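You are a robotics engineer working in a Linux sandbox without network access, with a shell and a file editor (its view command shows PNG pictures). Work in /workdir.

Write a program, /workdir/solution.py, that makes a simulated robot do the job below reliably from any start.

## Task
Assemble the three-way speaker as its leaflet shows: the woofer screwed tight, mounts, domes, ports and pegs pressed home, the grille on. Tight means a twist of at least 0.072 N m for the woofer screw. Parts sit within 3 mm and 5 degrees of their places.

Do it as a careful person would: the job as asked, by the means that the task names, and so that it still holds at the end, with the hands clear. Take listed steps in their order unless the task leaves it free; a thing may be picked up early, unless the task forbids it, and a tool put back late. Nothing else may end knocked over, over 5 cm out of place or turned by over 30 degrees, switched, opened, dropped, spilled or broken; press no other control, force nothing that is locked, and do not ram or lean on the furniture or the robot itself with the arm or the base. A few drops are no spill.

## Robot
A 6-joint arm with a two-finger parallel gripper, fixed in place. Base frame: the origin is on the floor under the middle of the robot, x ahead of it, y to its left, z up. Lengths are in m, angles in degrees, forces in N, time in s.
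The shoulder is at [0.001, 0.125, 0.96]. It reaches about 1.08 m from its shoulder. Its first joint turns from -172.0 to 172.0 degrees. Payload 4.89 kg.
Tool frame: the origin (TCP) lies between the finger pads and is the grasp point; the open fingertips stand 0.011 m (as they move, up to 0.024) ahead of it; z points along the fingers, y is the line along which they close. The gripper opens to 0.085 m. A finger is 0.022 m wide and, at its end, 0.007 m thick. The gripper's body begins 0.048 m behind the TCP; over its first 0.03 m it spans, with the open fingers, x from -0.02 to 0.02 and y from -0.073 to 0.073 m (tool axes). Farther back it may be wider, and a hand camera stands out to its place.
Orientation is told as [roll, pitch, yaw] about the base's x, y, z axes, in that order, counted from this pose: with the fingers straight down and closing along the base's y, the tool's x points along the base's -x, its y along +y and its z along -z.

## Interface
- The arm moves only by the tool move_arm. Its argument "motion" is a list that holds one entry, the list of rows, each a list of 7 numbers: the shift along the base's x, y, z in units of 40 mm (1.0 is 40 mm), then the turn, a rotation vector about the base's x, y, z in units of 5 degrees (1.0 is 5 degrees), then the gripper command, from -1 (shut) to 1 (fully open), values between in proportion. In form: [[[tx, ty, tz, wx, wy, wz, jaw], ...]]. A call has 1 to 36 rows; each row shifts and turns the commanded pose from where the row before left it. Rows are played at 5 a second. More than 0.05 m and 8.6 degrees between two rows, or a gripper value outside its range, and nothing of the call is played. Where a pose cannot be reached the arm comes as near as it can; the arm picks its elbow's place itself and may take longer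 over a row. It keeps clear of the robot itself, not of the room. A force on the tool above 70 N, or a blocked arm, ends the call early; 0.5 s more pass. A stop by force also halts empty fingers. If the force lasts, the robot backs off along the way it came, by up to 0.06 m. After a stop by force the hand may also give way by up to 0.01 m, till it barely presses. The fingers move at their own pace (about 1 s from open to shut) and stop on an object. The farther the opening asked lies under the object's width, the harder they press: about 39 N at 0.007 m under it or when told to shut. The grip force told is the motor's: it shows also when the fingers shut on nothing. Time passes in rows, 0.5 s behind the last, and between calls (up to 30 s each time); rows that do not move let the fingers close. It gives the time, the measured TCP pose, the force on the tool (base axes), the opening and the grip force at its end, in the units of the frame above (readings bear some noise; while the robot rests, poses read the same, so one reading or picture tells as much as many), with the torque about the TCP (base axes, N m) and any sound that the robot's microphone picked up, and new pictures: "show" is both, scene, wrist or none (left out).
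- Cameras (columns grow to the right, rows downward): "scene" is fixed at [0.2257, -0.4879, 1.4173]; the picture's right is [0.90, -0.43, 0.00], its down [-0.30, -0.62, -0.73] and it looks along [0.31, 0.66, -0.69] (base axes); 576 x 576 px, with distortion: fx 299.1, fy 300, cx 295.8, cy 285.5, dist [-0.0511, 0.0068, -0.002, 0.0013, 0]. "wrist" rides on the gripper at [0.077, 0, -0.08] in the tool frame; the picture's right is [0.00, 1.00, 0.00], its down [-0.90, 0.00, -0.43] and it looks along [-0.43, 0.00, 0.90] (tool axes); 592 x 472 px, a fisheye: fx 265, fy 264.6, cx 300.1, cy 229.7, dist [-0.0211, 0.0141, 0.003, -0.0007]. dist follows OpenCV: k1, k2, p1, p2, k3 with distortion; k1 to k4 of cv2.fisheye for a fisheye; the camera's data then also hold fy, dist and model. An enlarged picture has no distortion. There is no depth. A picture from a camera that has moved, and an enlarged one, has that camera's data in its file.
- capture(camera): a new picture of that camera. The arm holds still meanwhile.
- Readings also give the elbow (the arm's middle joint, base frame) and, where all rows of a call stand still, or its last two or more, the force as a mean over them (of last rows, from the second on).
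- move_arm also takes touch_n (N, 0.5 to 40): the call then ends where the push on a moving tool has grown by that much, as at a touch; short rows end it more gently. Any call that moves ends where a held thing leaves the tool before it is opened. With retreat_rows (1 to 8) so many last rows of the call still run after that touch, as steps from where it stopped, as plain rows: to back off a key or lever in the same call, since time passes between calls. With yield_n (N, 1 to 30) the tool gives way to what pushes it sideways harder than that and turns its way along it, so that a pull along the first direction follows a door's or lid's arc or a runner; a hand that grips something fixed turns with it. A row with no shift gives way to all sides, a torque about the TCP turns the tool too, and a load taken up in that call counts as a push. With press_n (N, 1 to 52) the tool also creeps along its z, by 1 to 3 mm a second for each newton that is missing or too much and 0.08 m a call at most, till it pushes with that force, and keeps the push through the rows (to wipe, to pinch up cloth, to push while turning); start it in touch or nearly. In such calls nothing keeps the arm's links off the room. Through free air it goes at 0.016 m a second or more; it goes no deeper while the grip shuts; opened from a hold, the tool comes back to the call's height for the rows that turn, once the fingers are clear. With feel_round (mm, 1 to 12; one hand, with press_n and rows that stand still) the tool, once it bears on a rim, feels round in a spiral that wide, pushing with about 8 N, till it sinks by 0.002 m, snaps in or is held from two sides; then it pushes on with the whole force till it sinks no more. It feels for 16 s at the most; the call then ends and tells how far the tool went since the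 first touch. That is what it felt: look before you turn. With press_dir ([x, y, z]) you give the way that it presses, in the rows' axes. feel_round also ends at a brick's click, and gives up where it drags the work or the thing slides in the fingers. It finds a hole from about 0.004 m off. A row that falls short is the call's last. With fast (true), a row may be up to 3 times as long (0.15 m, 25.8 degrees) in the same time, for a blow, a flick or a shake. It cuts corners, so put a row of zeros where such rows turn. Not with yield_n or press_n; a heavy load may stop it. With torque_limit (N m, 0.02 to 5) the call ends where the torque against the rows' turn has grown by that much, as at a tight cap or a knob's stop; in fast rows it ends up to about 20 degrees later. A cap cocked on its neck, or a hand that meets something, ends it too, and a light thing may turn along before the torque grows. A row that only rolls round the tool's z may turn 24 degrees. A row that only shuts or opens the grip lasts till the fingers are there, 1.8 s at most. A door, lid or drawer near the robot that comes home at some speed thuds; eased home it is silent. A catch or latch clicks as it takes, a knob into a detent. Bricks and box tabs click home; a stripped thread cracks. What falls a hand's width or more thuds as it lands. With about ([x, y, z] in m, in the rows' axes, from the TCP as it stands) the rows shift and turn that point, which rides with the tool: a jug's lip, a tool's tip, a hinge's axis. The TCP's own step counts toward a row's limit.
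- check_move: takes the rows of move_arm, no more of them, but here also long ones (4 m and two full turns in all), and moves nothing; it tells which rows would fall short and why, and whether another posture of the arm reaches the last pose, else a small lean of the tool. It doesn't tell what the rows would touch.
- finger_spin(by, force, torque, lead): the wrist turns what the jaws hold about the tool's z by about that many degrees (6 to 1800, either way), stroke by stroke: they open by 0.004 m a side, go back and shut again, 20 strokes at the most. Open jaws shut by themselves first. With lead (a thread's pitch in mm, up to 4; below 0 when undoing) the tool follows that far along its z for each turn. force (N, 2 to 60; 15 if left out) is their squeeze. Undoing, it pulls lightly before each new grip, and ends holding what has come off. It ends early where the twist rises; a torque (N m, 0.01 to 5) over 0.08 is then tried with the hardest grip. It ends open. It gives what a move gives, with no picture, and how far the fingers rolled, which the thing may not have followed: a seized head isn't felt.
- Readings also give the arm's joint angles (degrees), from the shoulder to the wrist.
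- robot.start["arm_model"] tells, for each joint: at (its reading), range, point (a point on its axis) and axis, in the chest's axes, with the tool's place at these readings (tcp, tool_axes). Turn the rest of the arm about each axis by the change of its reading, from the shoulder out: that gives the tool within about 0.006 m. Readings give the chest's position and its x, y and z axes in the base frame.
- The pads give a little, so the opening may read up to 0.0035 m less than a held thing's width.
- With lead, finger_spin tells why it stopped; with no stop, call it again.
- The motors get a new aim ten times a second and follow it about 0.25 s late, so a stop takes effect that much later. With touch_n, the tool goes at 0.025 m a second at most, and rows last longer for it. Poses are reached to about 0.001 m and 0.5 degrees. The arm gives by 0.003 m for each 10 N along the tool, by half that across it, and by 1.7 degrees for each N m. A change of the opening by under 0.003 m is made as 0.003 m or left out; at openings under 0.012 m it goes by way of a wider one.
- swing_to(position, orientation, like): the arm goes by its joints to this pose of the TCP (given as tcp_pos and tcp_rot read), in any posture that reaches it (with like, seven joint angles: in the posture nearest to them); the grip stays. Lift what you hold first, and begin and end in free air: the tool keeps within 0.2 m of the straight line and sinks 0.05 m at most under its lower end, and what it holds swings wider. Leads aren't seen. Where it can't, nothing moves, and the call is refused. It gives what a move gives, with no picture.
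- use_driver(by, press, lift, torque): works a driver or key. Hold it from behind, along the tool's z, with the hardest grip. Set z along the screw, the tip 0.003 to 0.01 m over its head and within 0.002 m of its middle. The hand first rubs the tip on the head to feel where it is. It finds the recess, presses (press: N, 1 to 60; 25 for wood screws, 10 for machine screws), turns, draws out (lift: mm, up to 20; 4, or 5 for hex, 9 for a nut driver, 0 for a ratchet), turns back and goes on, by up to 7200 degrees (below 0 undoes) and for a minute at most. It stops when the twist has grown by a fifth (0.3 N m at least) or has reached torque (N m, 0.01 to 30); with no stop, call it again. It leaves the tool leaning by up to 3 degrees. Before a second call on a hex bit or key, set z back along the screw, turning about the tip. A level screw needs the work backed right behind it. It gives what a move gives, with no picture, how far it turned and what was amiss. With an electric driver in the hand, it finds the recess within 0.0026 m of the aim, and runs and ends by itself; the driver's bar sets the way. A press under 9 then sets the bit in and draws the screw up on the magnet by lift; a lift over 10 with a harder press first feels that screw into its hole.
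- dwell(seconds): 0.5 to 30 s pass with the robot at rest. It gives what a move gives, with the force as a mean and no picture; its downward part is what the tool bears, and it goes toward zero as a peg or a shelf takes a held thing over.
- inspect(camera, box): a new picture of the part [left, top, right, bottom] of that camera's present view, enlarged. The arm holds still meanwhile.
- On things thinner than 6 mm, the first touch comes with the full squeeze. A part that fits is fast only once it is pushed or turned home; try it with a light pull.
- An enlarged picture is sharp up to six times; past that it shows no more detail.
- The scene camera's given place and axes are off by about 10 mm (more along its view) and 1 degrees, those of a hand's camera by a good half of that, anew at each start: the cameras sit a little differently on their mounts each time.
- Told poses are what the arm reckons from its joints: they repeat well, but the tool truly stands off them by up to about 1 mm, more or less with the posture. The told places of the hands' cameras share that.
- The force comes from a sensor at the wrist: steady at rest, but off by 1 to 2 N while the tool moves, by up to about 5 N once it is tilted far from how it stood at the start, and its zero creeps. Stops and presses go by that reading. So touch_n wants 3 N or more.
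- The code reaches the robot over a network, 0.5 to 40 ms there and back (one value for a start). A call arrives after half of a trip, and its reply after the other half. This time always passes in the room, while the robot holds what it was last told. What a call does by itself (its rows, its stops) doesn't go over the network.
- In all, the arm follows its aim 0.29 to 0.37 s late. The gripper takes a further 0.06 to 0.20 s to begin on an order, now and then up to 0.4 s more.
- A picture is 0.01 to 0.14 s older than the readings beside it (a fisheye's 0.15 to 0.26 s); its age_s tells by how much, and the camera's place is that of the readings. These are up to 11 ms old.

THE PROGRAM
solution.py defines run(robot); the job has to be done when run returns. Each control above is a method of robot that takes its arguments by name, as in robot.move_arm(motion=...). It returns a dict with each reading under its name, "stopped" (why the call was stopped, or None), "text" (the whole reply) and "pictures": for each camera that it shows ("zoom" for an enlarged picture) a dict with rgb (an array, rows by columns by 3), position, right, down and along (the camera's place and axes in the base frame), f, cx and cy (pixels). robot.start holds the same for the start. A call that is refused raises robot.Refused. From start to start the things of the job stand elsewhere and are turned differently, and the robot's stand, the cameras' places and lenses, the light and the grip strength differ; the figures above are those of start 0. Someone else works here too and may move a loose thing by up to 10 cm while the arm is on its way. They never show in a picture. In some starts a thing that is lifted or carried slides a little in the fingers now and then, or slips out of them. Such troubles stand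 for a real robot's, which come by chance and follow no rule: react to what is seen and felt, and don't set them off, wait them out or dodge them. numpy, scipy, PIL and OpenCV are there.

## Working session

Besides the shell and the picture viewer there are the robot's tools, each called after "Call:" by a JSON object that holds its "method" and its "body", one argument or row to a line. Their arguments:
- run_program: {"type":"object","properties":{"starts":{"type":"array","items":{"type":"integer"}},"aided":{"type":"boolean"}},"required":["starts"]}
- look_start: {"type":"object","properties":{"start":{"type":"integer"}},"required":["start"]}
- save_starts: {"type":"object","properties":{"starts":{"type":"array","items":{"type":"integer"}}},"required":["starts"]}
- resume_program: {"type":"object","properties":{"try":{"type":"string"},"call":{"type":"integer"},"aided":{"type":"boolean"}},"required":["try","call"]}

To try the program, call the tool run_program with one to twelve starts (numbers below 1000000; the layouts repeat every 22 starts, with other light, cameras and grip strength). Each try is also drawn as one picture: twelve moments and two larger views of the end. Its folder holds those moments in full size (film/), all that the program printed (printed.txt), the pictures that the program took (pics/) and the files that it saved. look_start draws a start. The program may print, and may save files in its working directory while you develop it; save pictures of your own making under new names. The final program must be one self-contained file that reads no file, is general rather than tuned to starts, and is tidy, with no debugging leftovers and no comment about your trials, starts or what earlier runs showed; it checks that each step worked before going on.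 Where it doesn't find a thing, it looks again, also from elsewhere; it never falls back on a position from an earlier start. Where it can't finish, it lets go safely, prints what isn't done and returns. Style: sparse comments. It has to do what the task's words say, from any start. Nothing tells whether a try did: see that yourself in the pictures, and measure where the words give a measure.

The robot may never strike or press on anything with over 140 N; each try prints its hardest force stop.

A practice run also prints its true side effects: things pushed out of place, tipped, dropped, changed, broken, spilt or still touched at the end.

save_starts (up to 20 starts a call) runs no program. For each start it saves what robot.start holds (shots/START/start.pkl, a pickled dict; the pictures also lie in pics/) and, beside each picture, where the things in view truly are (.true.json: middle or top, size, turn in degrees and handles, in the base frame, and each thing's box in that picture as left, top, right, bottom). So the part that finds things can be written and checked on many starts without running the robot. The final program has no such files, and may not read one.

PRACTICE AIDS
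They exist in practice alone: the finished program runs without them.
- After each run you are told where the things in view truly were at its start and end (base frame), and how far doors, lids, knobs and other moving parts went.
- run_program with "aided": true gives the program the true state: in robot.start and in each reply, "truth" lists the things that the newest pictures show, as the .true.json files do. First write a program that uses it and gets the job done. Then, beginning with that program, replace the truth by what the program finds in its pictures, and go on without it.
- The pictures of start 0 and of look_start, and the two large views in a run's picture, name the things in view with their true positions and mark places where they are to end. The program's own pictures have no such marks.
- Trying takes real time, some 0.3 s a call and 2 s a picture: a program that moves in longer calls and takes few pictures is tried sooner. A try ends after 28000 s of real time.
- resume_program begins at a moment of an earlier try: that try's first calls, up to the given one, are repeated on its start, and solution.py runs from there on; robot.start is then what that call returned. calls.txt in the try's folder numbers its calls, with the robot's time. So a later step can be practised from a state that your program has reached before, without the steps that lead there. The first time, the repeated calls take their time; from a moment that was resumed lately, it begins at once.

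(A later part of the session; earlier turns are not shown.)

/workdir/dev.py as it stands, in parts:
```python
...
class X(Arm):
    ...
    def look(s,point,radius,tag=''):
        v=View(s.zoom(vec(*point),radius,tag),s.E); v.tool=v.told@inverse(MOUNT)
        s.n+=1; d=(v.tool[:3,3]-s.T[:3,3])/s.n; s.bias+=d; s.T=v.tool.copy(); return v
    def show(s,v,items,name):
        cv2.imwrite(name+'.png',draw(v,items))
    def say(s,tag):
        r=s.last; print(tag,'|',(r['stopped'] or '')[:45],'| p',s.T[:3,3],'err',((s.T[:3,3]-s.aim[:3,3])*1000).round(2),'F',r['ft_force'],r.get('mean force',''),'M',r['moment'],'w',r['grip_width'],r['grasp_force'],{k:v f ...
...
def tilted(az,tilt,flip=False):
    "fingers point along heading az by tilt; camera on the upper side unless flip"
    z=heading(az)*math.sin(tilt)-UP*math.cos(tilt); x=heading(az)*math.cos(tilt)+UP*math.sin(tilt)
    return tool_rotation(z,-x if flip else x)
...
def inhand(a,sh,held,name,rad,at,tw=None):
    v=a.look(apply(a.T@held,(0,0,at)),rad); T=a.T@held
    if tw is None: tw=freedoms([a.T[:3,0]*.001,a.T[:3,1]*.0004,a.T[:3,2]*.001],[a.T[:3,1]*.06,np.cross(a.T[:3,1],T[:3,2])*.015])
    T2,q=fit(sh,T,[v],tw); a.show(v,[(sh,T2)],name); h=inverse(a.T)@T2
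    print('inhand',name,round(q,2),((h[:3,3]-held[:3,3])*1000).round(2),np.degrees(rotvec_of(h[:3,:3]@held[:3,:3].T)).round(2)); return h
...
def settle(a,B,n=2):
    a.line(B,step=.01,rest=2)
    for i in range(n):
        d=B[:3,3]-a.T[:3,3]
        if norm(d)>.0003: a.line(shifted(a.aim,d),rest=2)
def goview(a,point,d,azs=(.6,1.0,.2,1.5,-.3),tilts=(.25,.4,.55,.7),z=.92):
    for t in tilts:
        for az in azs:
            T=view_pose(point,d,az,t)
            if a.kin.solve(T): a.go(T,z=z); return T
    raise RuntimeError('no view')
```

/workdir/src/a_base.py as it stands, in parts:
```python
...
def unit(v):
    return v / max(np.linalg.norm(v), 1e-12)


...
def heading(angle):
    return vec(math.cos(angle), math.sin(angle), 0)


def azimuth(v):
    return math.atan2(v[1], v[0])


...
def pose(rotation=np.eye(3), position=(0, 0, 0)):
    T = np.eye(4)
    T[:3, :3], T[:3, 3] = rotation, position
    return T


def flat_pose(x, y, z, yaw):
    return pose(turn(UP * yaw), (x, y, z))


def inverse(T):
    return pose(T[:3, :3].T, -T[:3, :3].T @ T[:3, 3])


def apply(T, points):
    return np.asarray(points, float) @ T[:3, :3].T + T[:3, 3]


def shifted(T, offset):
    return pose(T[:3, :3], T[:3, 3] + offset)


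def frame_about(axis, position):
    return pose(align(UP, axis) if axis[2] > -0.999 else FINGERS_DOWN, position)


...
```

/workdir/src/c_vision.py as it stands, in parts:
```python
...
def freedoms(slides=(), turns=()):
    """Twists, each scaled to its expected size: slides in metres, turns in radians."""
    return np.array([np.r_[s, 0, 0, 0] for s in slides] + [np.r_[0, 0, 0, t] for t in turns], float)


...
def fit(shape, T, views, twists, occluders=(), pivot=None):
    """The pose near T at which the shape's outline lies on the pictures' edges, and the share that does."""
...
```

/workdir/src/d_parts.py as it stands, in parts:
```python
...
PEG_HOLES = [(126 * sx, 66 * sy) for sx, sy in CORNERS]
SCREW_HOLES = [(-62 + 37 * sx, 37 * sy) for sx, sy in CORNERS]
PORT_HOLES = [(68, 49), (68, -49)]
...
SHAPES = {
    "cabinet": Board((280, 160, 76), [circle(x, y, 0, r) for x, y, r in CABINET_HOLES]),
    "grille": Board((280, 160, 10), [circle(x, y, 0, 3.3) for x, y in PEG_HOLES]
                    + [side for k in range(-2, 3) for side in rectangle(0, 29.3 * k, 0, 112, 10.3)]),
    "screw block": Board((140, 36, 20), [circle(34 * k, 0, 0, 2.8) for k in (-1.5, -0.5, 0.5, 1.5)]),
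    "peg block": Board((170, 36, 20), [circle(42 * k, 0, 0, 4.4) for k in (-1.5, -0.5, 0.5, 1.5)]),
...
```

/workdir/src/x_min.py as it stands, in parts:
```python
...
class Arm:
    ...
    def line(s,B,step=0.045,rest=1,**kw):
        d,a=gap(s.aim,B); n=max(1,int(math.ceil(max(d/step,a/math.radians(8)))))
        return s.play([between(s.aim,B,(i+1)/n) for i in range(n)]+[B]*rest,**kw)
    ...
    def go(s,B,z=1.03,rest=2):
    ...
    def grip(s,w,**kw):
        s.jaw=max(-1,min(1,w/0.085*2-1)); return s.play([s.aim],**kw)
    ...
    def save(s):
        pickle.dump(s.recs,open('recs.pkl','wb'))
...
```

```bash
cd /workdir && cat src/x_min.py dev.py solution.py t4.py; ls runs
```

```text
from a_base import *
exec(open('/workdir/src/b_arm.py').read())
import pickle,time
np.set_printoptions(precision=4,suppress=True,linewidth=200)
MOUNT=pose(np.array([[0,1,0],[-0.9026,0,-0.4305],[-0.4305,0,0.9026]]).T,(0.077,0,-0.0795))
class Arm:
    def __init__(s,robot):
        s.lens=robot.start['pictures'] if 'scene' in robot.start['pictures'] else pickle.load(open('/workdir/shots/1/start.pkl','rb'))['pictures']
        s.robot=robot; s.kin=Kinematics(robot.start); s.read(robot.start); s.aim=s.T.copy(); s.jaw=1.0; s.recs=[]
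    def read(s,r):
        if 'tcp_pos' in r:
            s.T=pose(Rotation.from_euler('xyz',r['tcp_rot'],degrees=True).as_matrix()@FINGERS_DOWN,r['tcp_pos']); s.last=r
        return r
    def rows(s,poses):
        out=[];A=s.aim
        for B in poses:
            out.append([*((B[:3,3]-A[:3,3])/0.04),*(np.degrees(rotvec_of(B[:3,:3]@A[:3,:3].T))/5),s.jaw]);A=B
        return [[float(x) for x in r] for r in out]
    def line(s,B,step=0.045,rest=1,**kw):
        d,a=gap(s.aim,B); n=max(1,int(math.ceil(max(d/step,a/math.radians(8)))))
        return s.play([between(s.aim,B,(i+1)/n) for i in range(n)]+[B]*rest,**kw)
    def play(s,poses,**kw):
        for i in range(0,len(poses),36):
            r=s.read(s.robot.move_arm(motion=[s.rows(poses[i:i+36])],**kw)); s.aim=poses[i:i+36][-1]
            if r['stopped']:
                s.aim=s.T.copy(); break
        return r
    def joint(s,B,rest=2):
        qa,qb=s.kin.solve(s.aim)[0],s.kin.solve(B)[0]
        n=1
        while True:
            P=[s.kin.forward(qa+(qb-qa)*(i+1)/n) for i in range(n)]
            g=np.array([gap(a,b) for a,b in zip([s.aim]+P,P)])
            if g[:,0].max()<0.048 and g[:,1].max()<math.radians(8.4): break
            n+=1
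        return s.play(P+[B]*rest)
    def go(s,B,z=1.03,rest=2):
        A=s.aim
        def up(T):
            for zz in np.arange(max(z,T[2,3]),T[2,3]-1e-6,-0.01):
                U=shifted(T,UP*(zz-T[2,3]))
                if s.kin.solve(U): return U
            return T
        if gap(A,up(A))[0]>1e-4: s.line(up(A),rest=0)
        s.joint(up(B),rest=rest if gap(B,up(B))[0]<1e-4 else 0)
        if gap(B,up(B))[0]>1e-4: s.line(B,rest=rest)
    def grip(s,w,**kw):
        s.jaw=max(-1,min(1,w/0.085*2-1)); return s.play([s.aim],**kw)
    def keep(s,r,tag):
        p=dict(list(r['pictures'].values())[0]); p.update(tag=tag,T=s.T.copy(),aim=s.aim.copy(),truth=r.get('truth'),width=s.last['grip_width'],joints=s.last['joint angles'])
        s.recs.append(p); return p
    def wide(s,tag=''):
        return s.keep(s.robot.capture(camera='wrist'),tag)
    def zoom(s,point,radius,tag=''):
        C=s.T@MOUNT; w=s.lens['wrist']
        c=apply(inverse(C),point); rr=radius/c[2]; x,y=c[0]/c[2],c[1]/c[2]
        pts=np.array([[x-rr,y],[x+rr,y],[x,y-rr],[x,y+rr]])
        uv=cv2.fisheye.distortPoints(pts[None],np.array([[w['f'],0,w['cx']],[0,w['fy'],w['cy']],[0,0,1]]),np.array(w['dist']))[0]
        box=[max(0,uv[:,0].min()),max(0,uv[:,1].min()),min(591,uv[:,0].max()),min(471,uv[:,1].max())]
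        return s.keep(s.robot.inspect(camera='wrist',box=[int(round(b)) for b in box]),tag)
    def scene(s,point,radius,tag=''):
        w=s.lens['scene']; c=np.array([w['right'],w['down'],w['along']])@(np.array(point)-w['position'])
        uv=cv2.projectPoints(c[None],np.zeros(3),np.zeros(3),np.array([[w['f'],0,w['cx']],[0,w['fy'],w['cy']],[0,0,1]]),np.array(w['dist']))[0].ravel()
        rr=max(20,radius/c[2]*w['f'])
        return s.keep(s.robot.inspect(camera='scene',box=[int(np.clip(v,0,575)) for v in(uv[0]-rr,uv[1]-rr,uv[0]+rr,uv[1]+rr)]),tag)
    def save(s):
        pickle.dump(s.recs,open('recs.pkl','wb'))
def view_pose(point,dist,az,tilt,roll=0):
    "camera looks at point from dist; az = horizontal direction of the look; tilt from straight down"
    along=heading(az)*math.sin(tilt)-UP*math.cos(tilt); right=heading(az+math.pi/2)
    C=pose(np.column_stack([right,np.cross(along,right),along])@turn(UP*roll),np.array(point)-dist*along)
    M=MOUNT.copy(); M[:3,:3]=Rotation.from_matrix(M[:3,:3]).as_matrix()
    return C@inverse(M)
import sys;sys.path.insert(0,'/workdir/src')
from x_min import *
exec(open('/workdir/src/c_vision.py').read())
def draw(view,items,scale=1):
    im=cv2.resize(view.rgb[...,::-1].copy(),None,fx=scale,fy=scale,interpolation=cv2.INTER_CUBIC)
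    for sh,T in items:
        P,_=sh.outline(apply(inverse(T),view.eye))
        for u in (view.project(apply(T,P))+.5)*scale-.5: cv2.circle(im,(int(u[0]*8),int(u[1]*8)),8,(255,0,255),-1,cv2.LINE_AA,3)
    return im
def tile(ims,cols,size=None,out='/workdir/v/a.png'):
    if size: ims=[cv2.resize(i,None,fx=size/max(i.shape[:2]),fy=size/max(i.shape[:2]),interpolation=cv2.INTER_AREA) for i in ims]
    H=max(i.shape[0] for i in ims);W=max(i.shape[1] for i in ims)
    ims=[cv2.copyMakeBorder(i,0,H-i.shape[0],0,W-i.shape[1],0) for i in ims]
    while len(ims)%cols: ims.append(np.zeros_like(ims[0]))
    cv2.imwrite(out,np.vstack([np.hstack(ims[i:i+cols]) for i in range(0,len(ims),cols)]))
exec(open('/workdir/src/d_parts.py').read())
MOUNT[:3,:3]=Rotation.from_matrix(MOUNT[:3,:3]).as_matrix(); MOUNT[2,3]=-0.0794
class X(Arm):
    "experiment arm with a known calibration"
    def __init__(s,robot,E=None):
        s.bias=np.zeros(3); Arm.__init__(s,robot); s.E=pickle.load(open('/workdir/E1.pkl','rb')) if E is None else E
        s.n=0; s.look(apply(s.T,(0,0,.1)),.1); s.read(robot.start); s.aim=s.T.copy(); w=robot.start['grip_width']; s.jaw=1. if w>.084 else (-1 if robot.start['grasp_force']>10 else w/.085*2-1)
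    def read(s,r):
        Arm.read(s,r)
        if 'tcp_pos' in r: s.T=shifted(s.T,s.bias)
        return r
    def look(s,point,radius,tag=''):
        v=View(s.zoom(vec(*point),radius,tag),s.E); v.tool=v.told@inverse(MOUNT)
        s.n+=1; d=(v.tool[:3,3]-s.T[:3,3])/s.n; s.bias+=d; s.T=v.tool.copy(); return v
    def show(s,v,items,name):
        cv2.imwrite(name+'.png',draw(v,items))
    def say(s,tag):
        r=s.last; print(tag,'|',(r['stopped'] or '')[:45],'| p',s.T[:3,3],'err',((s.T[:3,3]-s.aim[:3,3])*1000).round(2),'F',r['ft_force'],r.get('mean force',''),'M',r['moment'],'w',r['grip_width'],r['grasp_force'],{k:v for k,v in r.items() if k not in('stopped','time','tcp_pos','tcp_rot','ft_force','mean force','moment','grip_width','grasp_force','joint angles','elbow','chest position','chest axes','text','pictures','truth') and not k.startswith(('joints allow','stopped in'))})
def ahead(w):
    "fingertip ahead of the TCP"
    a=np.arcsin((w/2-0.0035+0.0)/0.0572*1.0) ; return 0.024-0.0572*(1-np.cos(a))*0.013/(0.0572*(1-np.cos(np.arcsin(0.039/0.0572))))
def tilted(az,tilt,flip=False):
    "fingers point along heading az by tilt; camera on the upper side unless flip"
    z=heading(az)*math.sin(tilt)-UP*math.cos(tilt); x=heading(az)*math.cos(tilt)+UP*math.sin(tilt)
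    return tool_rotation(z,-x if flip else x)
def ahead(w): return float(np.interp(w,[0,.012,.02,.04,.06,.085],[.0241,.0244,.0242,.0225,.0189,.0111]))
CAB=flat_pose(.7513,.4734,.7959,math.radians(137)+.0059)
def inhand(a,sh,held,name,rad,at,tw=None):
    v=a.look(apply(a.T@held,(0,0,at)),rad); T=a.T@held
    if tw is None: tw=freedoms([a.T[:3,0]*.001,a.T[:3,1]*.0004,a.T[:3,2]*.001],[a.T[:3,1]*.06,np.cross(a.T[:3,1],T[:3,2])*.015])
    T2,q=fit(sh,T,[v],tw); a.show(v,[(sh,T2)],name); h=inverse(a.T)@T2
    print('inhand',name,round(q,2),((h[:3,3]-held[:3,3])*1000).round(2),np.degrees(rotvec_of(h[:3,:3]@held[:3,:3].T)).round(2)); return h
def rel(A,B):
    D=inverse(A)@B; return (D[:3,3]*1000).round(2),np.degrees(rotvec_of(D[:3,:3])).round(2)
def settle(a,B,n=2):
    a.line(B,step=.01,rest=2)
    for i in range(n):
        d=B[:3,3]-a.T[:3,3]
        if norm(d)>.0003: a.line(shifted(a.aim,d),rest=2)
def goview(a,point,d,azs=(.6,1.0,.2,1.5,-.3),tilts=(.25,.4,.55,.7),z=.92):
    for t in tilts:
        for az in azs:
            T=view_pose(point,d,az,t)
            if a.kin.solve(T): a.go(T,z=z); return T
    raise RuntimeError('no view')
import sys
sys.path.insert(0,'/workdir')
from dev import *
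def run(robot):
    a=X(robot)
    cab=CAB; W=flat_pose(1.0182,.3713,.72,2.5694); sh=SHAPES['woofer']
    R=tilted(.5,math.radians(36))
    tip=W[:3,3]+UP*.055+R[:,2]*.007; G=pose(R,tip-R[:,2]*ahead(.02))
    held=inverse(G)@W
    tw=freedoms(np.eye(3)*.001,np.eye(3)*.02)
    held=inhand(a,sh,held,'w1',.07,.047,tw)
    slot=cab@flat_pose(-.062,0,-.0435,0)
    opts=[slot@flat_pose(0,0,.05,k*math.pi/2) for k in range(4)]
    H=min([o for o in opts if a.kin.solve(o@inverse(held))],key=lambda o:abs(wrap(azimuth((o@inverse(held))[:3,2])-.5)))
    a.line(shifted(a.aim,-heading(.5)*.03+UP*.07),rest=0); a.go(H@inverse(held),z=.93); a.say('hover')
    held=inhand(a,sh,held,'w2',.07,.047,tw)
    for dz in(0,-.02,-.04,-.046):
        a.line(shifted(H,UP*dz)@inverse(held),step=.005,touch_n=6); a.say(f'dz {dz}')
    held=inhand(a,sh,held,'w3',.07,.047,tw); print(rel(shifted(H,-UP*.05),a.T@held))
    a.line(shifted(a.aim,-UP*.008),step=.001,touch_n=8); a.say('down'); held=inhand(a,sh,held,'w4',.07,.047,tw); print(rel(shifted(H,-UP*.05),a.T@held))
    a.grip(.04); a.say('open'); a.line(shifted(a.aim,UP*.06)); a.grip(.085)
    vs=[]
    for az,t in((.6,.25),(1.5,.5),(-.3,.5)):
        goview(a,slot[:3,3]+UP*.047,.2,(az,az+.3,az-.3),(t,t+.15,t+.3)); vs.append(a.look(slot[:3,3]+UP*.047,.065,'wf'))
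    T,q=fit(sh,shifted(H,-UP*.05),vs,on_plane(.001,.02,.001)); print(q,rel(shifted(H,-UP*.05),T)); a.show(vs[0],[(sh,T)],'w5')
    a.save()
import sys;sys.path.insert(0,'src')
from x_min import *
recs=pickle.load(open('runs/005_start1/recs.pkl','rb'))
def cam(p):
    return pose(Rotation.from_matrix(np.column_stack([p['right'],p['down'],p['along']])).as_matrix(),p['position'])
def twist(x): return pose(turn(x[3:6]),x[:3])
# geometry (mm)
g0=dict(px=128,py=66,pr=4.4,wx=-62,wr=38.5,s=37,sr=2.7,mx=25,mr=26.3,tx=101,tr=18.3,bx=69,by=49,br=13.3,L=140,W=80)
def curves(g):
    H=[(sx*g['px'],sy*g['py'],g['pr']) for sx in(1,-1) for sy in(1,-1)]+[(g['wx']+sx*g['s'],sy*g['s'],g['sr']) for sx in(1,-1) for sy in(1,-1)]+[(g['wx'],0,g['wr']),(g['mx'],0,g['mr']),(g['tx'],0,g['tr']),(g['bx'],g['by'],g['br']),(g['bx'],-g['by'],g['br'])]
    P=[];N=[]
    for i,(x,y,r) in enumerate(H):
        a=np.linspace(0,2*np.pi,16 if i<8 else 48,endpoint=False); n=np.stack([np.cos(a),np.sin(a),0*a],1)
        P.append(vec(x,y,0)+r*n);N.append(-n)
    t=np.linspace(-.95,.95,30)
    for s in(1,-1):
        P.append(np.stack([t*g['L'],0*t+s*g['W'],0*t],1));N.append(np.tile([0,s,0.],(30,1)))
        P.append(np.stack([0*t+s*g['L'],t*g['W'],0*t],1));N.append(np.tile([s,0,0.],(30,1)))
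    return np.vstack(P)/1000,np.vstack(N)
keys=list(g0)
def proj(p,C,X,fs=0,dc=(0,0)):
    c=apply(inverse(C),X); return c[:,:2]/c[:,2:]*p['f']*(1+fs)+[p['cx']+dc[0],p['cy']+dc[1]]
def unpack(x):
    return twist(x[:6]),flat_pose(.752+x[6],.473+x[7],.796+x[8],math.radians(137)+x[9]),x[10],{k:g0[k]+v*1000 for k,v in zip(keys,x[11:11+len(keys)])}
def measure(p,C,O,g,reach,fs):
    P,N=curves(g); uv=proj(p,C,apply(O,P),fs); T=np.cross(UP,N)
    t=proj(p,C,apply(O,P+1e-4*T),fs)-uv; n=np.stack([t[:,1],-t[:,0]],1); n/=np.linalg.norm(n,axis=1)[:,None]
    n*=np.sign(((proj(p,C,apply(O,P+1e-4*N),fs)-uv)*n).sum(1))[:,None]
    s=np.arange(-reach-1,reach+1.01,.25); q=uv[:,None]+s[None,:,None]*n[:,None]
    im=cv2.GaussianBlur(p['rgb'][...,0].astype('f4'),(0,0),.6)
    pr=cv2.remap(im,q[...,0].astype('f4'),q[...,1].astype('f4'),cv2.INTER_CUBIC)
    gr=(pr[:,:-4]-pr[:,4:])*(pr[:,:-4]>170); k=gr[:,1:-1].argmax(1)+1; i=np.arange(len(k))
    a,b,c=gr[i,k-1],gr[i,k],gr[i,k+1]; off=s[k+2]+.25*.5*(a-c)/(a-2*b+c-1e-9)
    ok=(b>10)&(uv>reach+3).all(1)&(uv<588-reach).all(1)
    return ok,uv+np.clip(off,-reach,reach)[:,None]*n,n
# coarse init by blobs
def init():
    obs=[]
    for p in recs:
        m=(cv2.GaussianBlur(p['rgb'][...,0],(0,0),1)<190).astype('u1'); n,l,st,ce=cv2.connectedComponentsWithStats(m)
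        X=np.array([(sx*128,sy*66,0) for sx in(1,-1) for sy in(1,-1)]+[(-62+sx*37,sy*37,0) for sx in(1,-1) for sy in(1,-1)])/1000
        uv=proj(p,cam(p),apply(flat_pose(.752,.473,.796,math.radians(137)),X))
        ce=ce[(st[:,4]>20)&(st[:,4]<600)]
        d=np.linalg.norm(uv[:,None]-ce[None],axis=2); ok=d.min(1)<28
        obs.append((X[ok],ce[d.argmin(1)][ok]))
    def f(x):
        E,O,_,_=unpack(np.r_[x,np.zeros(30)])
        return np.concatenate([(proj(p,cam(p)@E,apply(O,X))-u).ravel() for p,(X,u) in zip(recs,obs)])
    r=least_squares(f,np.zeros(10),loss='soft_l1',x_scale=.001); print(r.x*1000,np.median(abs(r.fun))); return r.x
x=np.r_[init(),0,np.zeros(len(keys))]
for reach in(6,4,2.5,2):
    E,O,fs,g=unpack(x); M=[measure(p,cam(p)@E,O,g,reach,fs) for p in recs]
    def f(x):
        E,O,fs,g=unpack(x); X=apply(O,curves(g)[0])
        return np.concatenate([((proj(p,cam(p)@E,X[ok],fs)-u[ok])*n[ok]).sum(1) for p,(ok,u,n) in zip(recs,M)])
    r=least_squares(f,x,loss='soft_l1',f_scale=.4,x_scale=.001); x=r.x
    print(reach,np.median(abs(r.fun)),x[:11]*1000,{k:round(float(v),2) for k,v in unpack(x)[3].items()})
E,O,fs,g=unpack(x); X=apply(O,curves(g)[0])
for p,(ok,u,n) in zip(recs,M):
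    r=least_squares(lambda y:((proj(p,cam(p)@E,X[ok]+y[:3]+np.cross(UP*y[3],X[ok]-O[:3,3]),fs)-u[ok])*n[ok]).sum(1),np.zeros(4),loss='soft_l1',f_scale=.4,x_scale=.001)
    print(r.x*1000,round(np.median(abs(r.fun)),3),p['joints'])
pickle.dump(E,open('E1.pkl','wb'))
003_start1
004_start1
005_start1
006_start1
007_start1
008_start1
009_start1
010_start1
```

```bash
cd /workdir && cat src/a_base.py src/b_arm.py; cat runs/010_start1/calls.txt | tail -32; cat runs/010_start1/printed.txt | tail -30; cat show_truth.py
```

```text
import math

import cv2
import numpy as np
from scipy import ndimage
from scipy.optimize import least_squares
from scipy.spatial.transform import Rotation

UP = np.array([0.0, 0.0, 1.0])
FINGERS_DOWN = np.diag([-1.0, 1.0, -1.0])
MAX_OPENING = 0.085


# ---------------------------------------------------------------- geometry

def vec(*values):
    return np.array(values, float)


def unit(v):
    return v / max(np.linalg.norm(v), 1e-12)


def norm(v):
    return float(np.linalg.norm(v))


def turn(rotvec):
    return Rotation.from_rotvec(rotvec).as_matrix()


def rotvec_of(matrix):
    return Rotation.from_matrix(matrix).as_rotvec()


def heading(angle):
    return vec(math.cos(angle), math.sin(angle), 0)


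def azimuth(v):
    return math.atan2(v[1], v[0])


def wrap(angle, period=2 * math.pi):
    return (angle + period / 2) % period - period / 2


def angle_between(a, b):
    return math.acos(np.clip(unit(a) @ unit(b), -1, 1))


def align(a, b):
    """The smallest rotation that takes direction a to direction b."""
    return turn(unit(np.cross(a, b)) * angle_between(a, b))


def pose(rotation=np.eye(3), position=(0, 0, 0)):
    T = np.eye(4)
    T[:3, :3], T[:3, 3] = rotation, position
    return T


def flat_pose(x, y, z, yaw):
    return pose(turn(UP * yaw), (x, y, z))


def inverse(T):
    return pose(T[:3, :3].T, -T[:3, :3].T @ T[:3, 3])


def apply(T, points):
    return np.asarray(points, float) @ T[:3, :3].T + T[:3, 3]


def shifted(T, offset):
    return pose(T[:3, :3], T[:3, 3] + offset)


def frame_about(axis, position):
    return pose(align(UP, axis) if axis[2] > -0.999 else FINGERS_DOWN, position)


def tool_rotation(approach, camera_side):
    z = unit(approach)
    x = unit(camera_side - z * (camera_side @ z))
    return np.column_stack([x, np.cross(z, x), z])


def between(A, B, share):
    R = turn(share * rotvec_of(B[:3, :3] @ A[:3, :3].T)) @ A[:3, :3]
    return pose(R, A[:3, 3] + share * (B[:3, 3] - A[:3, 3]))


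def gap(A, B):
    return norm(B[:3, 3] - A[:3, 3]), norm(rotvec_of(B[:3, :3] @ A[:3, :3].T))


# ---------------------------------------------------------------- the arm

class Kinematics:
    LIMITS = np.radians([[-168, 168], [-93, 110], [6, 160], [-63, 270], [15, 165], [-172, 172]])

    def __init__(self, start):
        model = start["arm_model"]
        points, axes = np.array(model["point"]), np.array(model["axis"])
        across = unit(axes[1])
        self.base = points[0] + np.array(start["chest position"])
        self.upper = norm(np.cross(points[3] - points[1], across))
        self.fore = norm(np.cross(points[4] - points[3], across))
        self.offset = (points[5] - points[0]) @ across
        self.link = abs((points[6] - points[5]) @ axes[5])
        self.hand = abs((np.array(model["tcp"]) - points[5]) @ axes[6])

    def solve(self, T):
        """Joint angles and (elbow, wrist 1, wrist 2, wrist 3) points, or None if out of reach."""
        z = T[:3, 2]
        wrist3 = T[:3, 3] - self.hand * z
        rel = wrist3 - self.base
        radius = math.hypot(rel[0], rel[1])
        if radius < 2 * self.offset:
            return None
        q1 = azimuth(rel) - math.asin(self.offset / radius)
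        out, across = heading(q1), heading(q1 + math.pi / 2)
        link = unit(np.cross(z, across))
        wrist2 = wrist3 - self.link * link
        a, h = (wrist2 - self.base) @ out, wrist2[2] - self.base[2]
        bend = (a * a + h * h - self.upper ** 2 - self.fore ** 2) / (2 * self.upper * self.fore)
        if abs(bend) > 1:
            return None
        q3 = math.acos(bend)
        q2 = math.atan2(a, h) - math.atan2(self.fore * math.sin(q3), self.upper + self.fore * bend)
        q4 = q2 + q3 + math.atan2(link[2], link @ out)
        q5 = math.acos(np.clip(z @ across, -1, 1))
        q6 = math.atan2(np.cross(T[:3, 0], link) @ z, -link @ T[:3, 0])
        joints = vec(q1, q2, q3, q4, q5, q6)
        if np.any(joints < self.LIMITS[:, 0]) or np.any(joints > self.LIMITS[:, 1]):
            return None
        elbow = self.base + self.upper * (out * math.sin(q2) + UP * math.cos(q2))
        return joints, np.array([elbow, wrist2 - self.offset * across, wrist2, wrist3])

    def forward(self, joints):
        q1, q2, q3, q4, q5, q6 = joints
        out, across = heading(q1), heading(q1 + math.pi / 2)

        def ray(angle):
            return out * math.sin(angle) + UP * math.cos(angle)

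        link = ray(q2 + q3 - q4 + math.pi / 2)
        z = np.cross(across, link) * math.sin(q5) + across * math.cos(q5)
        position = (self.base + self.upper * ray(q2) + self.fore * ray(q2 + q3) + self.offset * across
                    + self.link * link + self.hand * z)
        return pose(tool_rotation(z, turn(z * q6) @ -link), position)
45 63.3 s move_arm
46 64.8 s move_arm
47 66.3 s move_arm
48 66.3 s inspect
49 66.4 s inspect
50 67.6 s move_arm
51 68.7 s move_arm
52 71.6 s move_arm
53 73.1 s move_arm
54 73.1 s inspect
55 74.3 s move_arm
56 76.2 s move_arm
57 78.2 s move_arm
58 79.5 s move_arm
59 79.5 s inspect
60 82.2 s move_arm
61 82.2 s inspect
62 83.6 s move_arm
63 84.9 s move_arm
64 86.9 s move_arm
65 87.8 s move_arm
66 91.3 s move_arm
67 92.6 s move_arm
68 92.7 s inspect
69 93.6 s move_arm
70 95.7 s move_arm
71 97.0 s move_arm
72 97.1 s inspect
73 98.0 s move_arm
74 101.3 s move_arm
75 102.6 s move_arm
76 102.7 s inspect
inhand w1 0.71 [0.16 0.05 0.68] [ 0.08 -0.15  0.09]
hover |  | p [0.8006 0.4219 0.8728] err [0.38 0.82 1.05] F [0.1, -1.5, -3.2] [0.35, -1.38, -3.65] M [0.06, -0.08, -0.02] w 0.02 27.3 {}
inhand w2 0.7 [-0.08 -0.04  0.04] [0.07 0.   0.02]
dz 0 |  | p [0.8008 0.4217 0.8729] err [0.62 0.61 1.11] F [0.0, -1.6, -3.1]  M [0.07, -0.1, -0.03] w 0.02 26.9 {}
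dz -0.02 |  | p [0.8006 0.4219 0.8528] err [0.42 0.81 1.01] F [-0.2, -1.4, -3.4]  M [0.07, -0.09, -0.05] w 0.02 26.5 {}
dz -0.04 |  | p [0.7997 0.4217 0.8323] err [-0.48  0.61  0.51] F [0.1, -1.5, -3.8]  M [0.1, -0.05, -0.02] w 0.02 26.5 {}
dz -0.046 |  | p [0.8    0.4213 0.8263] err [-0.18  0.21  0.51] F [-0.5, -1.6, -3.2]  M [0.07, -0.15, -0.07] w 0.02 26.9 {}
inhand w3 0.7 [ 0.    0.05 -0.08] [-0.11 -0.06 -0.01]
(array([-0.35,  0.17,  4.82]), array([ 0.18,  0.01, -0.25]))
down | stopped in row 10: the force on the tool chan | p [0.8005 0.4213 0.8222] err [0. 0. 0.] F [0.0, -1.8, -1.7]  M [0.14, -0.06, 0.01] w 0.02 27.0 {}
inhand w4 0.7 [-0.02 -0.02 -0.02] [-0.01 -0.03  0.  ]
(array([-0.46,  0.37,  0.31]), array([ 0.13,  0.  , -0.24]))
open |  | p [0.8004 0.4214 0.8222] err [-0.06  0.09 -0.03] F [-0.4, -1.7, 0.5] [-0.27, -1.66, 0.07] M [0.15, -0.13, -0.07] w 0.0403 0.2 {}
0.8821603927986906 (array([-0.52, -0.18,  0.18]), array([ 0.  ,  0.  , -0.22]))
import json,pickle,sys
for s in range(11,22):
    d=pickle.load(open(f'shots/{s}/start.pkl','rb'))
    th={}
    for c in('scene','wrist'):
        for t in json.load(open(f'shots/{s}/pics/000_{c}.true.json'))['things']:
            th[(t['name'],tuple(t.get('centre',[0])))]=t
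    print('== start',s,'tcp',d['tcp_pos'],'scene',d['pictures']['scene']['position'],d['pictures']['scene']['along'])
    for k,t in th.items():
        if 'size' not in t: print('   ',t); continue
        if t['name'] in('three-way cabinet','square woofer','slatted grille','bass port','grille peg','midrange mount','dome midrange','tweeter mount','dome tweeter','woofer screw'):
            print('   %s'%t['name'][:10],t['centre'],int(t['yaw']),t['tilt'],end=';')
        else: print('\n   %-18s'%t['name'],t['centre'],t['size'],t['yaw'],t['tilt'],t['foot_top_z'])
    print()
```

```bash
cd /workdir && cat mont.py; ls shots/1 shots/1/pics runs/010_start1 runs/010_start1/film; python3 -c "
import json
t=json.load(open('shots/1/pics/000_scene.true.json'))
for x in (t if isinstance(t,list) else t['things'] if 'things' in t else t): print(x)
"
```

```text
import sys,cv2,numpy as np
# usage: mont.py out cols size files...
out,cols,size=sys.argv[1],int(sys.argv[2]),int(sys.argv[3])
ims=[]
for f in sys.argv[4:]:
    im=cv2.imread(f)
    if im is None: continue
    s=size/max(im.shape[:2]); im=cv2.resize(im,None,fx=s,fy=s,interpolation=cv2.INTER_AREA if s<1 else cv2.INTER_CUBIC)
    cv2.putText(im,f.split('/')[-1][:-4],(4,14),0,0.45,(255,0,255),1)
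    ims.append(im)
H=max(i.shape[0] for i in ims);W=max(i.shape[1] for i in ims)
ims=[cv2.copyMakeBorder(i,0,H-i.shape[0],0,W-i.shape[1],0) for i in ims]
while len(ims)%cols: ims.append(np.zeros_like(ims[0]))
cv2.imwrite(out,np.vstack([np.hstack(ims[i:i+cols]) for i in range(0,len(ims),cols)]))
runs/010_start1:
calls.txt
film
film.png
pics
printed.txt
recs.pkl
solution.py
w1.png
w2.png
w3.png
w4.png
w5.png

runs/010_start1/film:
00_65s.png
01_72s.png
02_72s.png
03_78s.png
04_84s.png
05_84s.png
06_91s.png
07_91s.png
08_97s.png
09_103s.png
10_103s.png
11_103s.png

shots/1:
pics
start.pkl

shots/1/pics:
000_scene.json
000_scene.png
000_scene.true.json
000_wrist.json
000_wrist.png
000_wrist.true.json
{'name': 'three-way cabinet', 'centre': [0.752, 0.473, 0.758], 'size': [0.28, 0.16, 0.076], 'yaw': 137.0, 'tilt': 0, 'foot_top_z': [0.72, 0.796], 'box': [290, 195, 420, 299]}
{'name': 'square woofer', 'centre': [1.019, 0.371, 0.753], 'size': [0.093, 0.093, 0.066], 'yaw': 147.0, 'tilt': 0, 'foot_top_z': [0.72, 0.786], 'box': [386, 167, 428, 201]}
{'name': 'slatted grille', 'centre': [0.511, 0.683, 0.725], 'size': [0.28, 0.16, 0.01], 'yaw': -41.0, 'tilt': 0, 'foot_top_z': [0.72, 0.73], 'box': [180, 257, 308, 364]}
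{'name': 'midrange mount', 'centre': [0.548, 0.387, 0.74], 'size': [0.06, 0.06, 0.04], 'yaw': 99.0, 'tilt': 0, 'foot_top_z': [0.72, 0.76], 'box': [352, 317, 380, 344]}
{'name': 'dome midrange', 'centre': [0.946, 0.244, 0.739], 'size': [0.056, 0.056, 0.038], 'yaw': -128.0, 'tilt': 0, 'foot_top_z': [0.72, 0.758], 'box': [431, 208, 455, 229]}
{'name': 'tweeter mount', 'centre': [0.663, 0.355, 0.735], 'size': [0.044, 0.044, 0.03], 'yaw': -49.0, 'tilt': 0, 'foot_top_z': [0.72, 0.75], 'box': [378, 283, 398, 301]}
{'name': 'dome tweeter', 'centre': [0.875, 0.086, 0.734], 'size': [0.04, 0.04, 0.028], 'yaw': -113.0, 'tilt': 0, 'foot_top_z': [0.72, 0.748], 'box': [486, 248, 505, 263]}
{'name': 'bass port', 'centre': [0.619, 0.242, 0.736], 'size': [0.035, 0.035, 0.053], 'yaw': 142.0, 'tilt': 84, 'foot_top_z': [0.715, 0.756], 'box': [416, 311, 444, 334]}
{'name': 'bass port', 'centre': [0.848, 0.285, 0.736], 'size': [0.035, 0.035, 0.053], 'yaw': 117.0, 'tilt': 84, 'foot_top_z': [0.715, 0.756], 'box': [414, 233, 437, 248]}
{'name': 'grille peg', 'centre': [0.516, 0.679, 0.737], 'size': [0.014, 0.014, 0.051], 'yaw': -155.0, 'tilt': 90, 'foot_top_z': [0.73, 0.744], 'box': [235, 298, 255, 308]}
{'name': 'grille peg', 'centre': [0.584, 0.704, 0.737], 'size': [0.014, 0.014, 0.051], 'yaw': -146.0, 'tilt': 84, 'foot_top_z': [0.727, 0.746], 'box': [243, 267, 251, 286]}
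{'name': 'grille peg', 'centre': [0.615, 0.392, 0.727], 'size': [0.014, 0.014, 0.051], 'yaw': -149.0, 'tilt': 90, 'foot_top_z': [0.72, 0.734], 'box': [363, 296, 372, 317]}
{'name': 'grille peg', 'centre': [0.651, 0.291, 0.727], 'size': [0.014, 0.014, 0.051], 'yaw': 68.0, 'tilt': 90, 'foot_top_z': [0.72, 0.734], 'box': [401, 299, 418, 314]}
{'name': 'screw block', 'centre': [0.788, 0.166, 0.73], 'size': [0.14, 0.036, 0.02], 'yaw': -45.0, 'tilt': 0, 'foot_top_z': [0.72, 0.74], 'box': [437, 257, 490, 292]}
```

```bash
cd /workdir && python3 mont.py v/a.png 2 760 runs/010_start1/film/11_103s.png runs/010_start1/w5.png shots/1/pics/000_scene.png shots/1/pics/000_wrist.png
```

```text
(no output)
```

View /workdir/v/a.png

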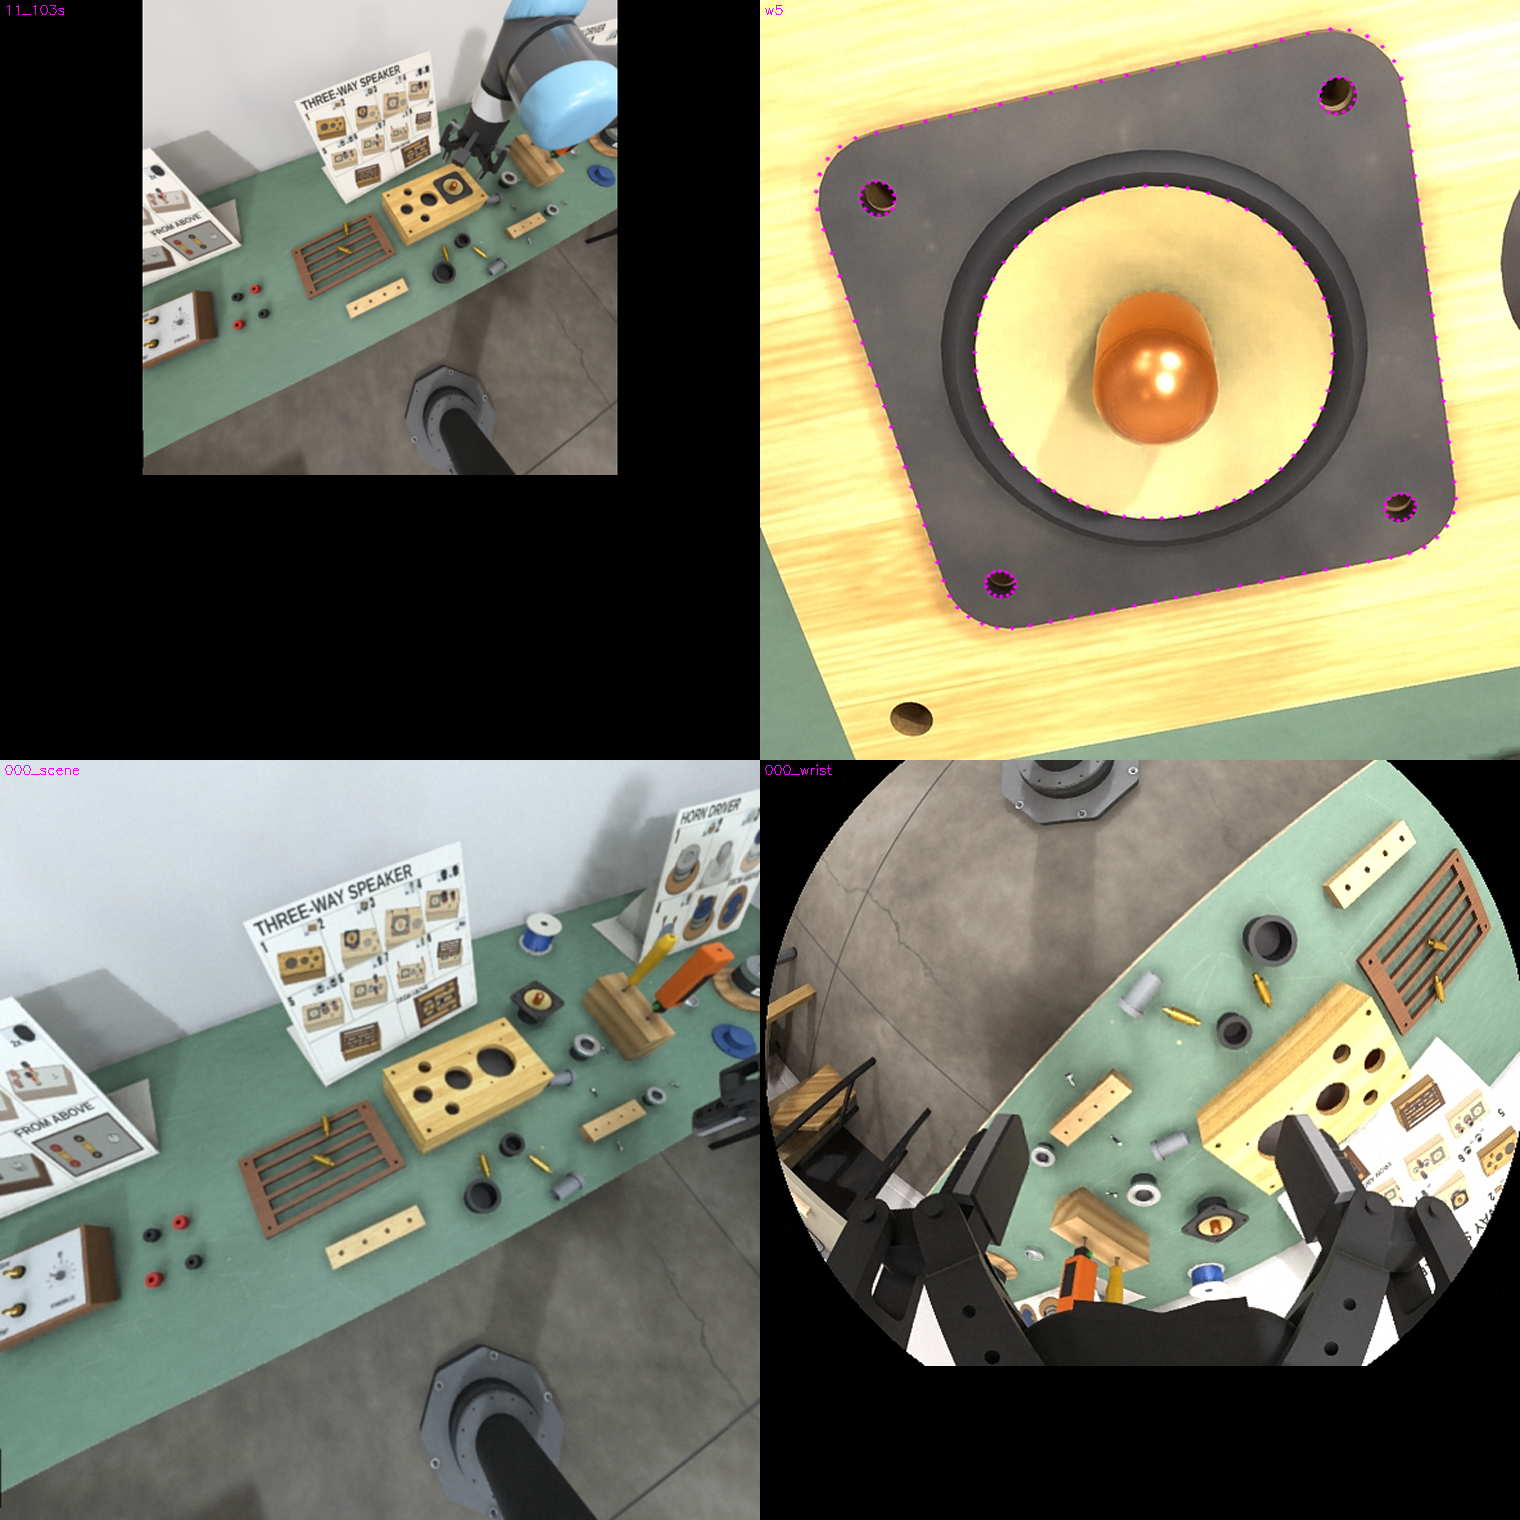

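```bash
cd /workdir && cat > t7.py <<'E'
from dev import *
import json
for s in range(22):
    th={}
    for c in('scene','wrist'):
        for t in json.load(open(f'shots/{s}/pics/000_{c}.true.json'))['things']:
            th[(t['name'],tuple(t.get('centre',[0])))]=t
    cab=[t for t in th.values() if t['name']=='three-way cabinet']
    if not cab: print(s,'no cab');continue
    c=cab[0]; T=flat_pose(*c['centre'][:2],.796,math.radians(c['yaw']))
    r=lambda L:np.array([math.hypot(*(apply(T,(x/1000,y/1000,0))[:2]-(.06,0))) for x,y in L]).round(2)
    print(s,c['centre'][:2],c['yaw'],'screws',r(SCREW_HOLES),'pegs',r(PEG_HOLES),'ports',r(PORT_HOLES), 'n',len(th))
E
python3 t7.py; ls runs/003_start1/pics runs/004_start1/pics | head -40
```

```text
0 [0.761, 0.528] 45.0 screws [0.85 0.77 0.79 0.86] pegs [1.   0.75 0.77 1.01] ports [0.94 0.95] n 14
1 [0.752, 0.473] 137.0 screws [0.81 0.83 0.9  0.88] pegs [0.75 0.81 0.94 0.89] ports [0.78 0.87] n 14
2 [0.736, 0.235] 46.0 screws [0.68 0.61 0.65 0.71] pegs [0.81 0.57 0.64 0.86] ports [0.76 0.8 ] n 14
3 [0.795, 0.421] 133.0 screws [0.82 0.84 0.91 0.89] pegs [0.76 0.82 0.95 0.89] ports [0.79 0.88] n 16
4 [0.799, 0.458] 146.0 screws [0.85 0.88 0.95 0.91] pegs [0.76 0.87 0.99 0.89] ports [0.8  0.89] n 15
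5 [0.742, 0.318] -45.0 screws [0.78 0.76 0.69 0.71] pegs [0.86 0.78 0.65 0.75] ports [0.82 0.73] n 13
6 [0.749, 0.474] -40.0 screws [0.87 0.85 0.78 0.79] pegs [0.94 0.88 0.75 0.82] ports [0.9  0.81] n 16
7 [0.692, 0.409] -45.0 screws [0.78 0.78 0.7  0.71] pegs [0.85 0.8  0.67 0.73] ports [0.82 0.72] n 15
8 [0.741, 0.428] -44.0 screws [0.83 0.82 0.75 0.76] pegs [0.9  0.85 0.72 0.78] ports [0.87 0.78] n 16
9 [0.742, 0.389] -45.0 screws [0.81 0.8  0.73 0.74] pegs [0.89 0.83 0.7  0.77] ports [0.85 0.76] n 14
10 [0.758, 0.478] -41.0 screws [0.88 0.86 0.79 0.8 ] pegs [0.95 0.89 0.76 0.83] ports [0.91 0.82] n 16
11 [0.591, 0.479] -37.0 screws [0.75 0.74 0.67 0.67] pegs [0.81 0.77 0.64 0.69] ports [0.78 0.68] n 15
12 [0.696, 0.428] 56.0 screws [0.73 0.66 0.69 0.76] pegs [0.87 0.63 0.68 0.91] ports [0.81 0.85] n 14
13 [0.672, 0.389] -45.0 screws [0.76 0.75 0.67 0.68] pegs [0.82 0.77 0.64 0.7 ] ports [0.79 0.7 ] n 15
14 [0.742, 0.318] -45.0 screws [0.78 0.76 0.69 0.71] pegs [0.86 0.78 0.65 0.75] ports [0.82 0.73] n 16
15 [0.672, 0.389] -45.0 screws [0.76 0.75 0.67 0.68] pegs [0.82 0.77 0.64 0.7 ] ports [0.79 0.7 ] n 16
16 [0.495, -0.566] -135.0 screws [0.75 0.74 0.67 0.67] pegs [0.8  0.77 0.64 0.68] ports [0.77 0.68] n 16
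17 [0.767, 0.325] 135.0 screws [0.75 0.78 0.85 0.82] pegs [0.68 0.77 0.89 0.81] ports [0.71 0.8 ] n 16
18 [0.778, 0.354] -45.0 screws [0.83 0.81 0.74 0.76] pegs [0.91 0.83 0.7  0.79] ports [0.87 0.78] n 15
19 [0.363, 0.648] 2.0 screws [0.74 0.71 0.64 0.67] pegs [0.84 0.73 0.6  0.73] ports [0.79 0.71] n 16
20 [0.636, -0.354] -135.0 screws [0.72 0.74 0.67 0.65] pegs [0.72 0.78 0.66 0.59] ports [0.71 0.62] n 16
21 [0.8, 0.1] -90.0 screws [0.79 0.8  0.73 0.71] pegs [0.81 0.84 0.71 0.67] ports [0.79 0.69] n 16
runs/003_start1/pics:
000_scene.json
000_scene.png
000_wrist.json
000_wrist.png
001_zoom.json
001_zoom.png
002_zoom.json
002_zoom.png
003_zoom.json
003_zoom.png
004_zoom.json
004_zoom.png
005_zoom.json
005_zoom.png
006_zoom.json
006_zoom.png
007_zoom.json
007_zoom.png
008_zoom.json
008_zoom.png
009_zoom.json
009_zoom.png
010_zoom.json
010_zoom.png
011_zoom.json
011_zoom.png

runs/004_start1/pics:
000_scene.json
000_scene.png
000_wrist.json
000_wrist.png
002_wrist.json
002_wrist.png
003_wrist.json
003_wrist.png
004_wrist.json
004_wrist.png
008_wrist.json
```

```bash
cd /workdir && cat > solution.py <<'E'
import sys
sys.path.insert(0,'/workdir')
from dev import *
def run(robot):
    a=X(robot); sh=SHAPES['screw']
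    S=frame_about(unit(vec(-.941,-.299,.159)),(.7534,.1461,.7219))
    vs=[]
    for az in(.3,-1.0):
        goview(a,apply(S,sh.middle),.15,(az,az+.3),(.3,.45),z=.88); vs.append(a.look(apply(S,sh.middle),.02,'s'))
    side=unit(np.cross(UP,S[:3,2]))
    S,q=fit(sh,S,vs,freedoms([vec(.002,0,0),vec(0,.002,0),UP*.0003],[UP*.1,side*.01])); print(q,S[:3,3],S[:3,2]); a.show(vs[0],[(sh,S)],'s0')
    az=azimuth(-S[:3,2]); t=math.radians(58); R=tilted(az,t)
    head=apply(S,(0,0,.0175))
    corner=vec(head[0],head[1],.7205)-heading(az)*.001
    G=pose(R,corner+R[:,0]*.011-R[:,2]*.0244)
    a.grip(.02); a.go(shifted(G,UP*.03),z=.86); a.say('pre')
    v=a.look(head,.025); a.show(v,[(sh,S)],'s1')
    settle(a,shifted(G,UP*.004)); a.say('low')
    a.line(shifted(a.aim,-UP*.008),step=.001,touch_n=4); a.say('touch'); print('corner z',apply(a.T,(-.011,0,.0242)))
    a.line(shifted(a.aim,UP*.0007),rest=2); a.say('up')
    v=a.look(head,.025); a.show(v,[(sh,S)],'s2')
    a.grip(0); a.say('shut'); held=inverse(a.T)@S
    v=a.look(head,.025); a.show(v,[(sh,S)],'s3')
    a.line(shifted(a.aim,UP*.04),rest=2); a.say('lift')
    held=inhand(a,sh,held,'s4',.018,.01,freedoms([a.T[:3,0]*.0005,a.T[:3,1]*.0005,a.T[:3,2]*.0005],[a.T[:3,1]*.06,np.cross(a.T[:3,1],S[:3,2])*.03]))
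    print(held); pickle.dump(held,open('/workdir/held.pkl','wb'))
    a.save()
E
```

```text
(no output)
```

Call:
{"method": "resume_program", "body": {
  "try": "010_start1",
  "call": 76
}}

```text
start 1: the program ran to its end; ended at 131 s after 23 calls; force stops 0; side effects: tw screw3 is still touched; picture: runs/011_start1/film.png
truly, at the start (base frame, m): three-way cabinet middle [0.752, 0.473, 0.758], turned 137.0 degrees; square woofer middle [1.019, 0.371, 0.753], turned 147.0 degrees; slatted grille middle [0.511, 0.683, 0.725], turned -41.0 degrees; midrange mount middle [0.548, 0.387, 0.74], turned 99.0 degrees; dome midrange middle [0.946, 0.244, 0.739], turned -128.0 degrees; tweeter mount middle [0.663, 0.355, 0.735], turned -49.0 degrees; dome tweeter middle [0.875, 0.086, 0.734], turned -113.0 degrees; bass port middle [0.619, 0.242, 0.736], turned 142.0 degrees; bass port middle [0.848, 0.285, 0.736], turned 117.0 degrees; grille peg middle [0.516, 0.679, 0.737], turned -155.0 degrees; grille peg middle [0.584, 0.704, 0.737], turned -146.0 degrees; grille peg middle [0.615, 0.392, 0.727], turned -149.0 degrees; grille peg middle [0.651, 0.291, 0.727], turned 68.0 degrees; screw block middle [0.788, 0.166, 0.73], turned -45.0 degrees
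truly, at the end (base frame, m): three-way cabinet middle [0.752, 0.473, 0.758], turned 137.0 degrees; square woofer middle [0.798, 0.432, 0.785], turned -133.0 degrees; slatted grille middle [0.511, 0.683, 0.725], turned -41.0 degrees; woofer screw middle [0.977, 0.188, 0.723], turned -41.0 degrees; woofer screw middle [0.85, 0.202, 0.723], turned -73.0 degrees; woofer screw middle [0.935, 0.03, 0.723], turned -42.0 degrees; woofer screw middle [0.745, 0.144, 0.763], turned -48.0 degrees; midrange mount middle [0.548, 0.387, 0.74], turned 99.0 degrees; dome midrange middle [0.946, 0.244, 0.739], turned -128.0 degrees; tweeter mount middle [0.663, 0.355, 0.735], turned -49.0 degrees; dome tweeter middle [0.875, 0.086, 0.734], turned -113.0 degrees; bass port middle [0.619, 0.242, 0.736], turned 142.0 degrees; bass port middle [0.848, 0.285, 0.736], turned 117.0 degrees; grille peg middle [0.516, 0.679, 0.737], turned -155.0 degrees; grille peg middle [0.584, 0.704, 0.737], turned -146.0 degrees; grille peg middle [0.615, 0.392, 0.727], turned -149.0 degrees
0.4732824427480916 [0.7537 0.1464 0.722 ] [-0.9409 -0.2985  0.1598]
pre |  | p [0.7221 0.1362 0.7725] err [-0.   -0.22 -0.25] F [-1.4, -3.0, 0.8] [-1.29, -2.67, 1.09] M [0.3, 0.0, 0.35] w 0.02 0.1 {}
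low |  | p [0.7223 0.1362 0.7469] err [ 0.86 -0.59  0.39] F [-1.6, -2.4, 0.9] [-1.67, -2.38, 0.92] M [0.23, -0.02, 0.28] w 0.02 0.1 {}
touch | stopped in row 8: the force on the tool chang | p [0.7219 0.1373 0.7424] err [0. 0. 0.] F [-1.1, -2.2, 2.3]  M [0.23, -0.03, 0.28] w 0.02 0.0 {}
corner z [0.7358 0.1417 0.7202]
up |  | p [0.7219 0.1373 0.7424] err [ 0.   0.  -0.7] F [-1.5, -2.2, 1.6] [-1.68, -2.31, 1.77] M [0.21, -0.01, 0.26] w 0.02 0.1 {}
shut |  | p [0.7216 0.1372 0.7431] err [-0.32 -0.12  0.01] F [-1.8, -1.9, 2.2] [-1.85, -2.32, 1.72] M [0.2, -0.01, 0.22] w 0.0088 27.1 {}
lift |  | p [0.7215 0.1369 0.7827] err [-0.42 -0.36 -0.4 ] F [-1.8, -3.2, 0.8] [-2.1, -2.69, 0.84] M [0.29, -0.04, 0.34] w 0.0088 27.0 {}
inhand s4 0.64 [-0.23 -0.17 -0.07] [-1.53 -0.2   0.65]
[[ 0.876   0.2872 -0.3875 -0.0003]
 [ 0.2993 -0.9537 -0.0302  0.0008]
 [-0.3782 -0.0895 -0.9214  0.0394]
 [ 0.      0.      0.      1.    ]]
```

```bash
cd /workdir && python3 mont.py v/a.png 3 500 runs/011_start1/s?.png runs/011_start1/film/11*
```

```text
(no output)
```

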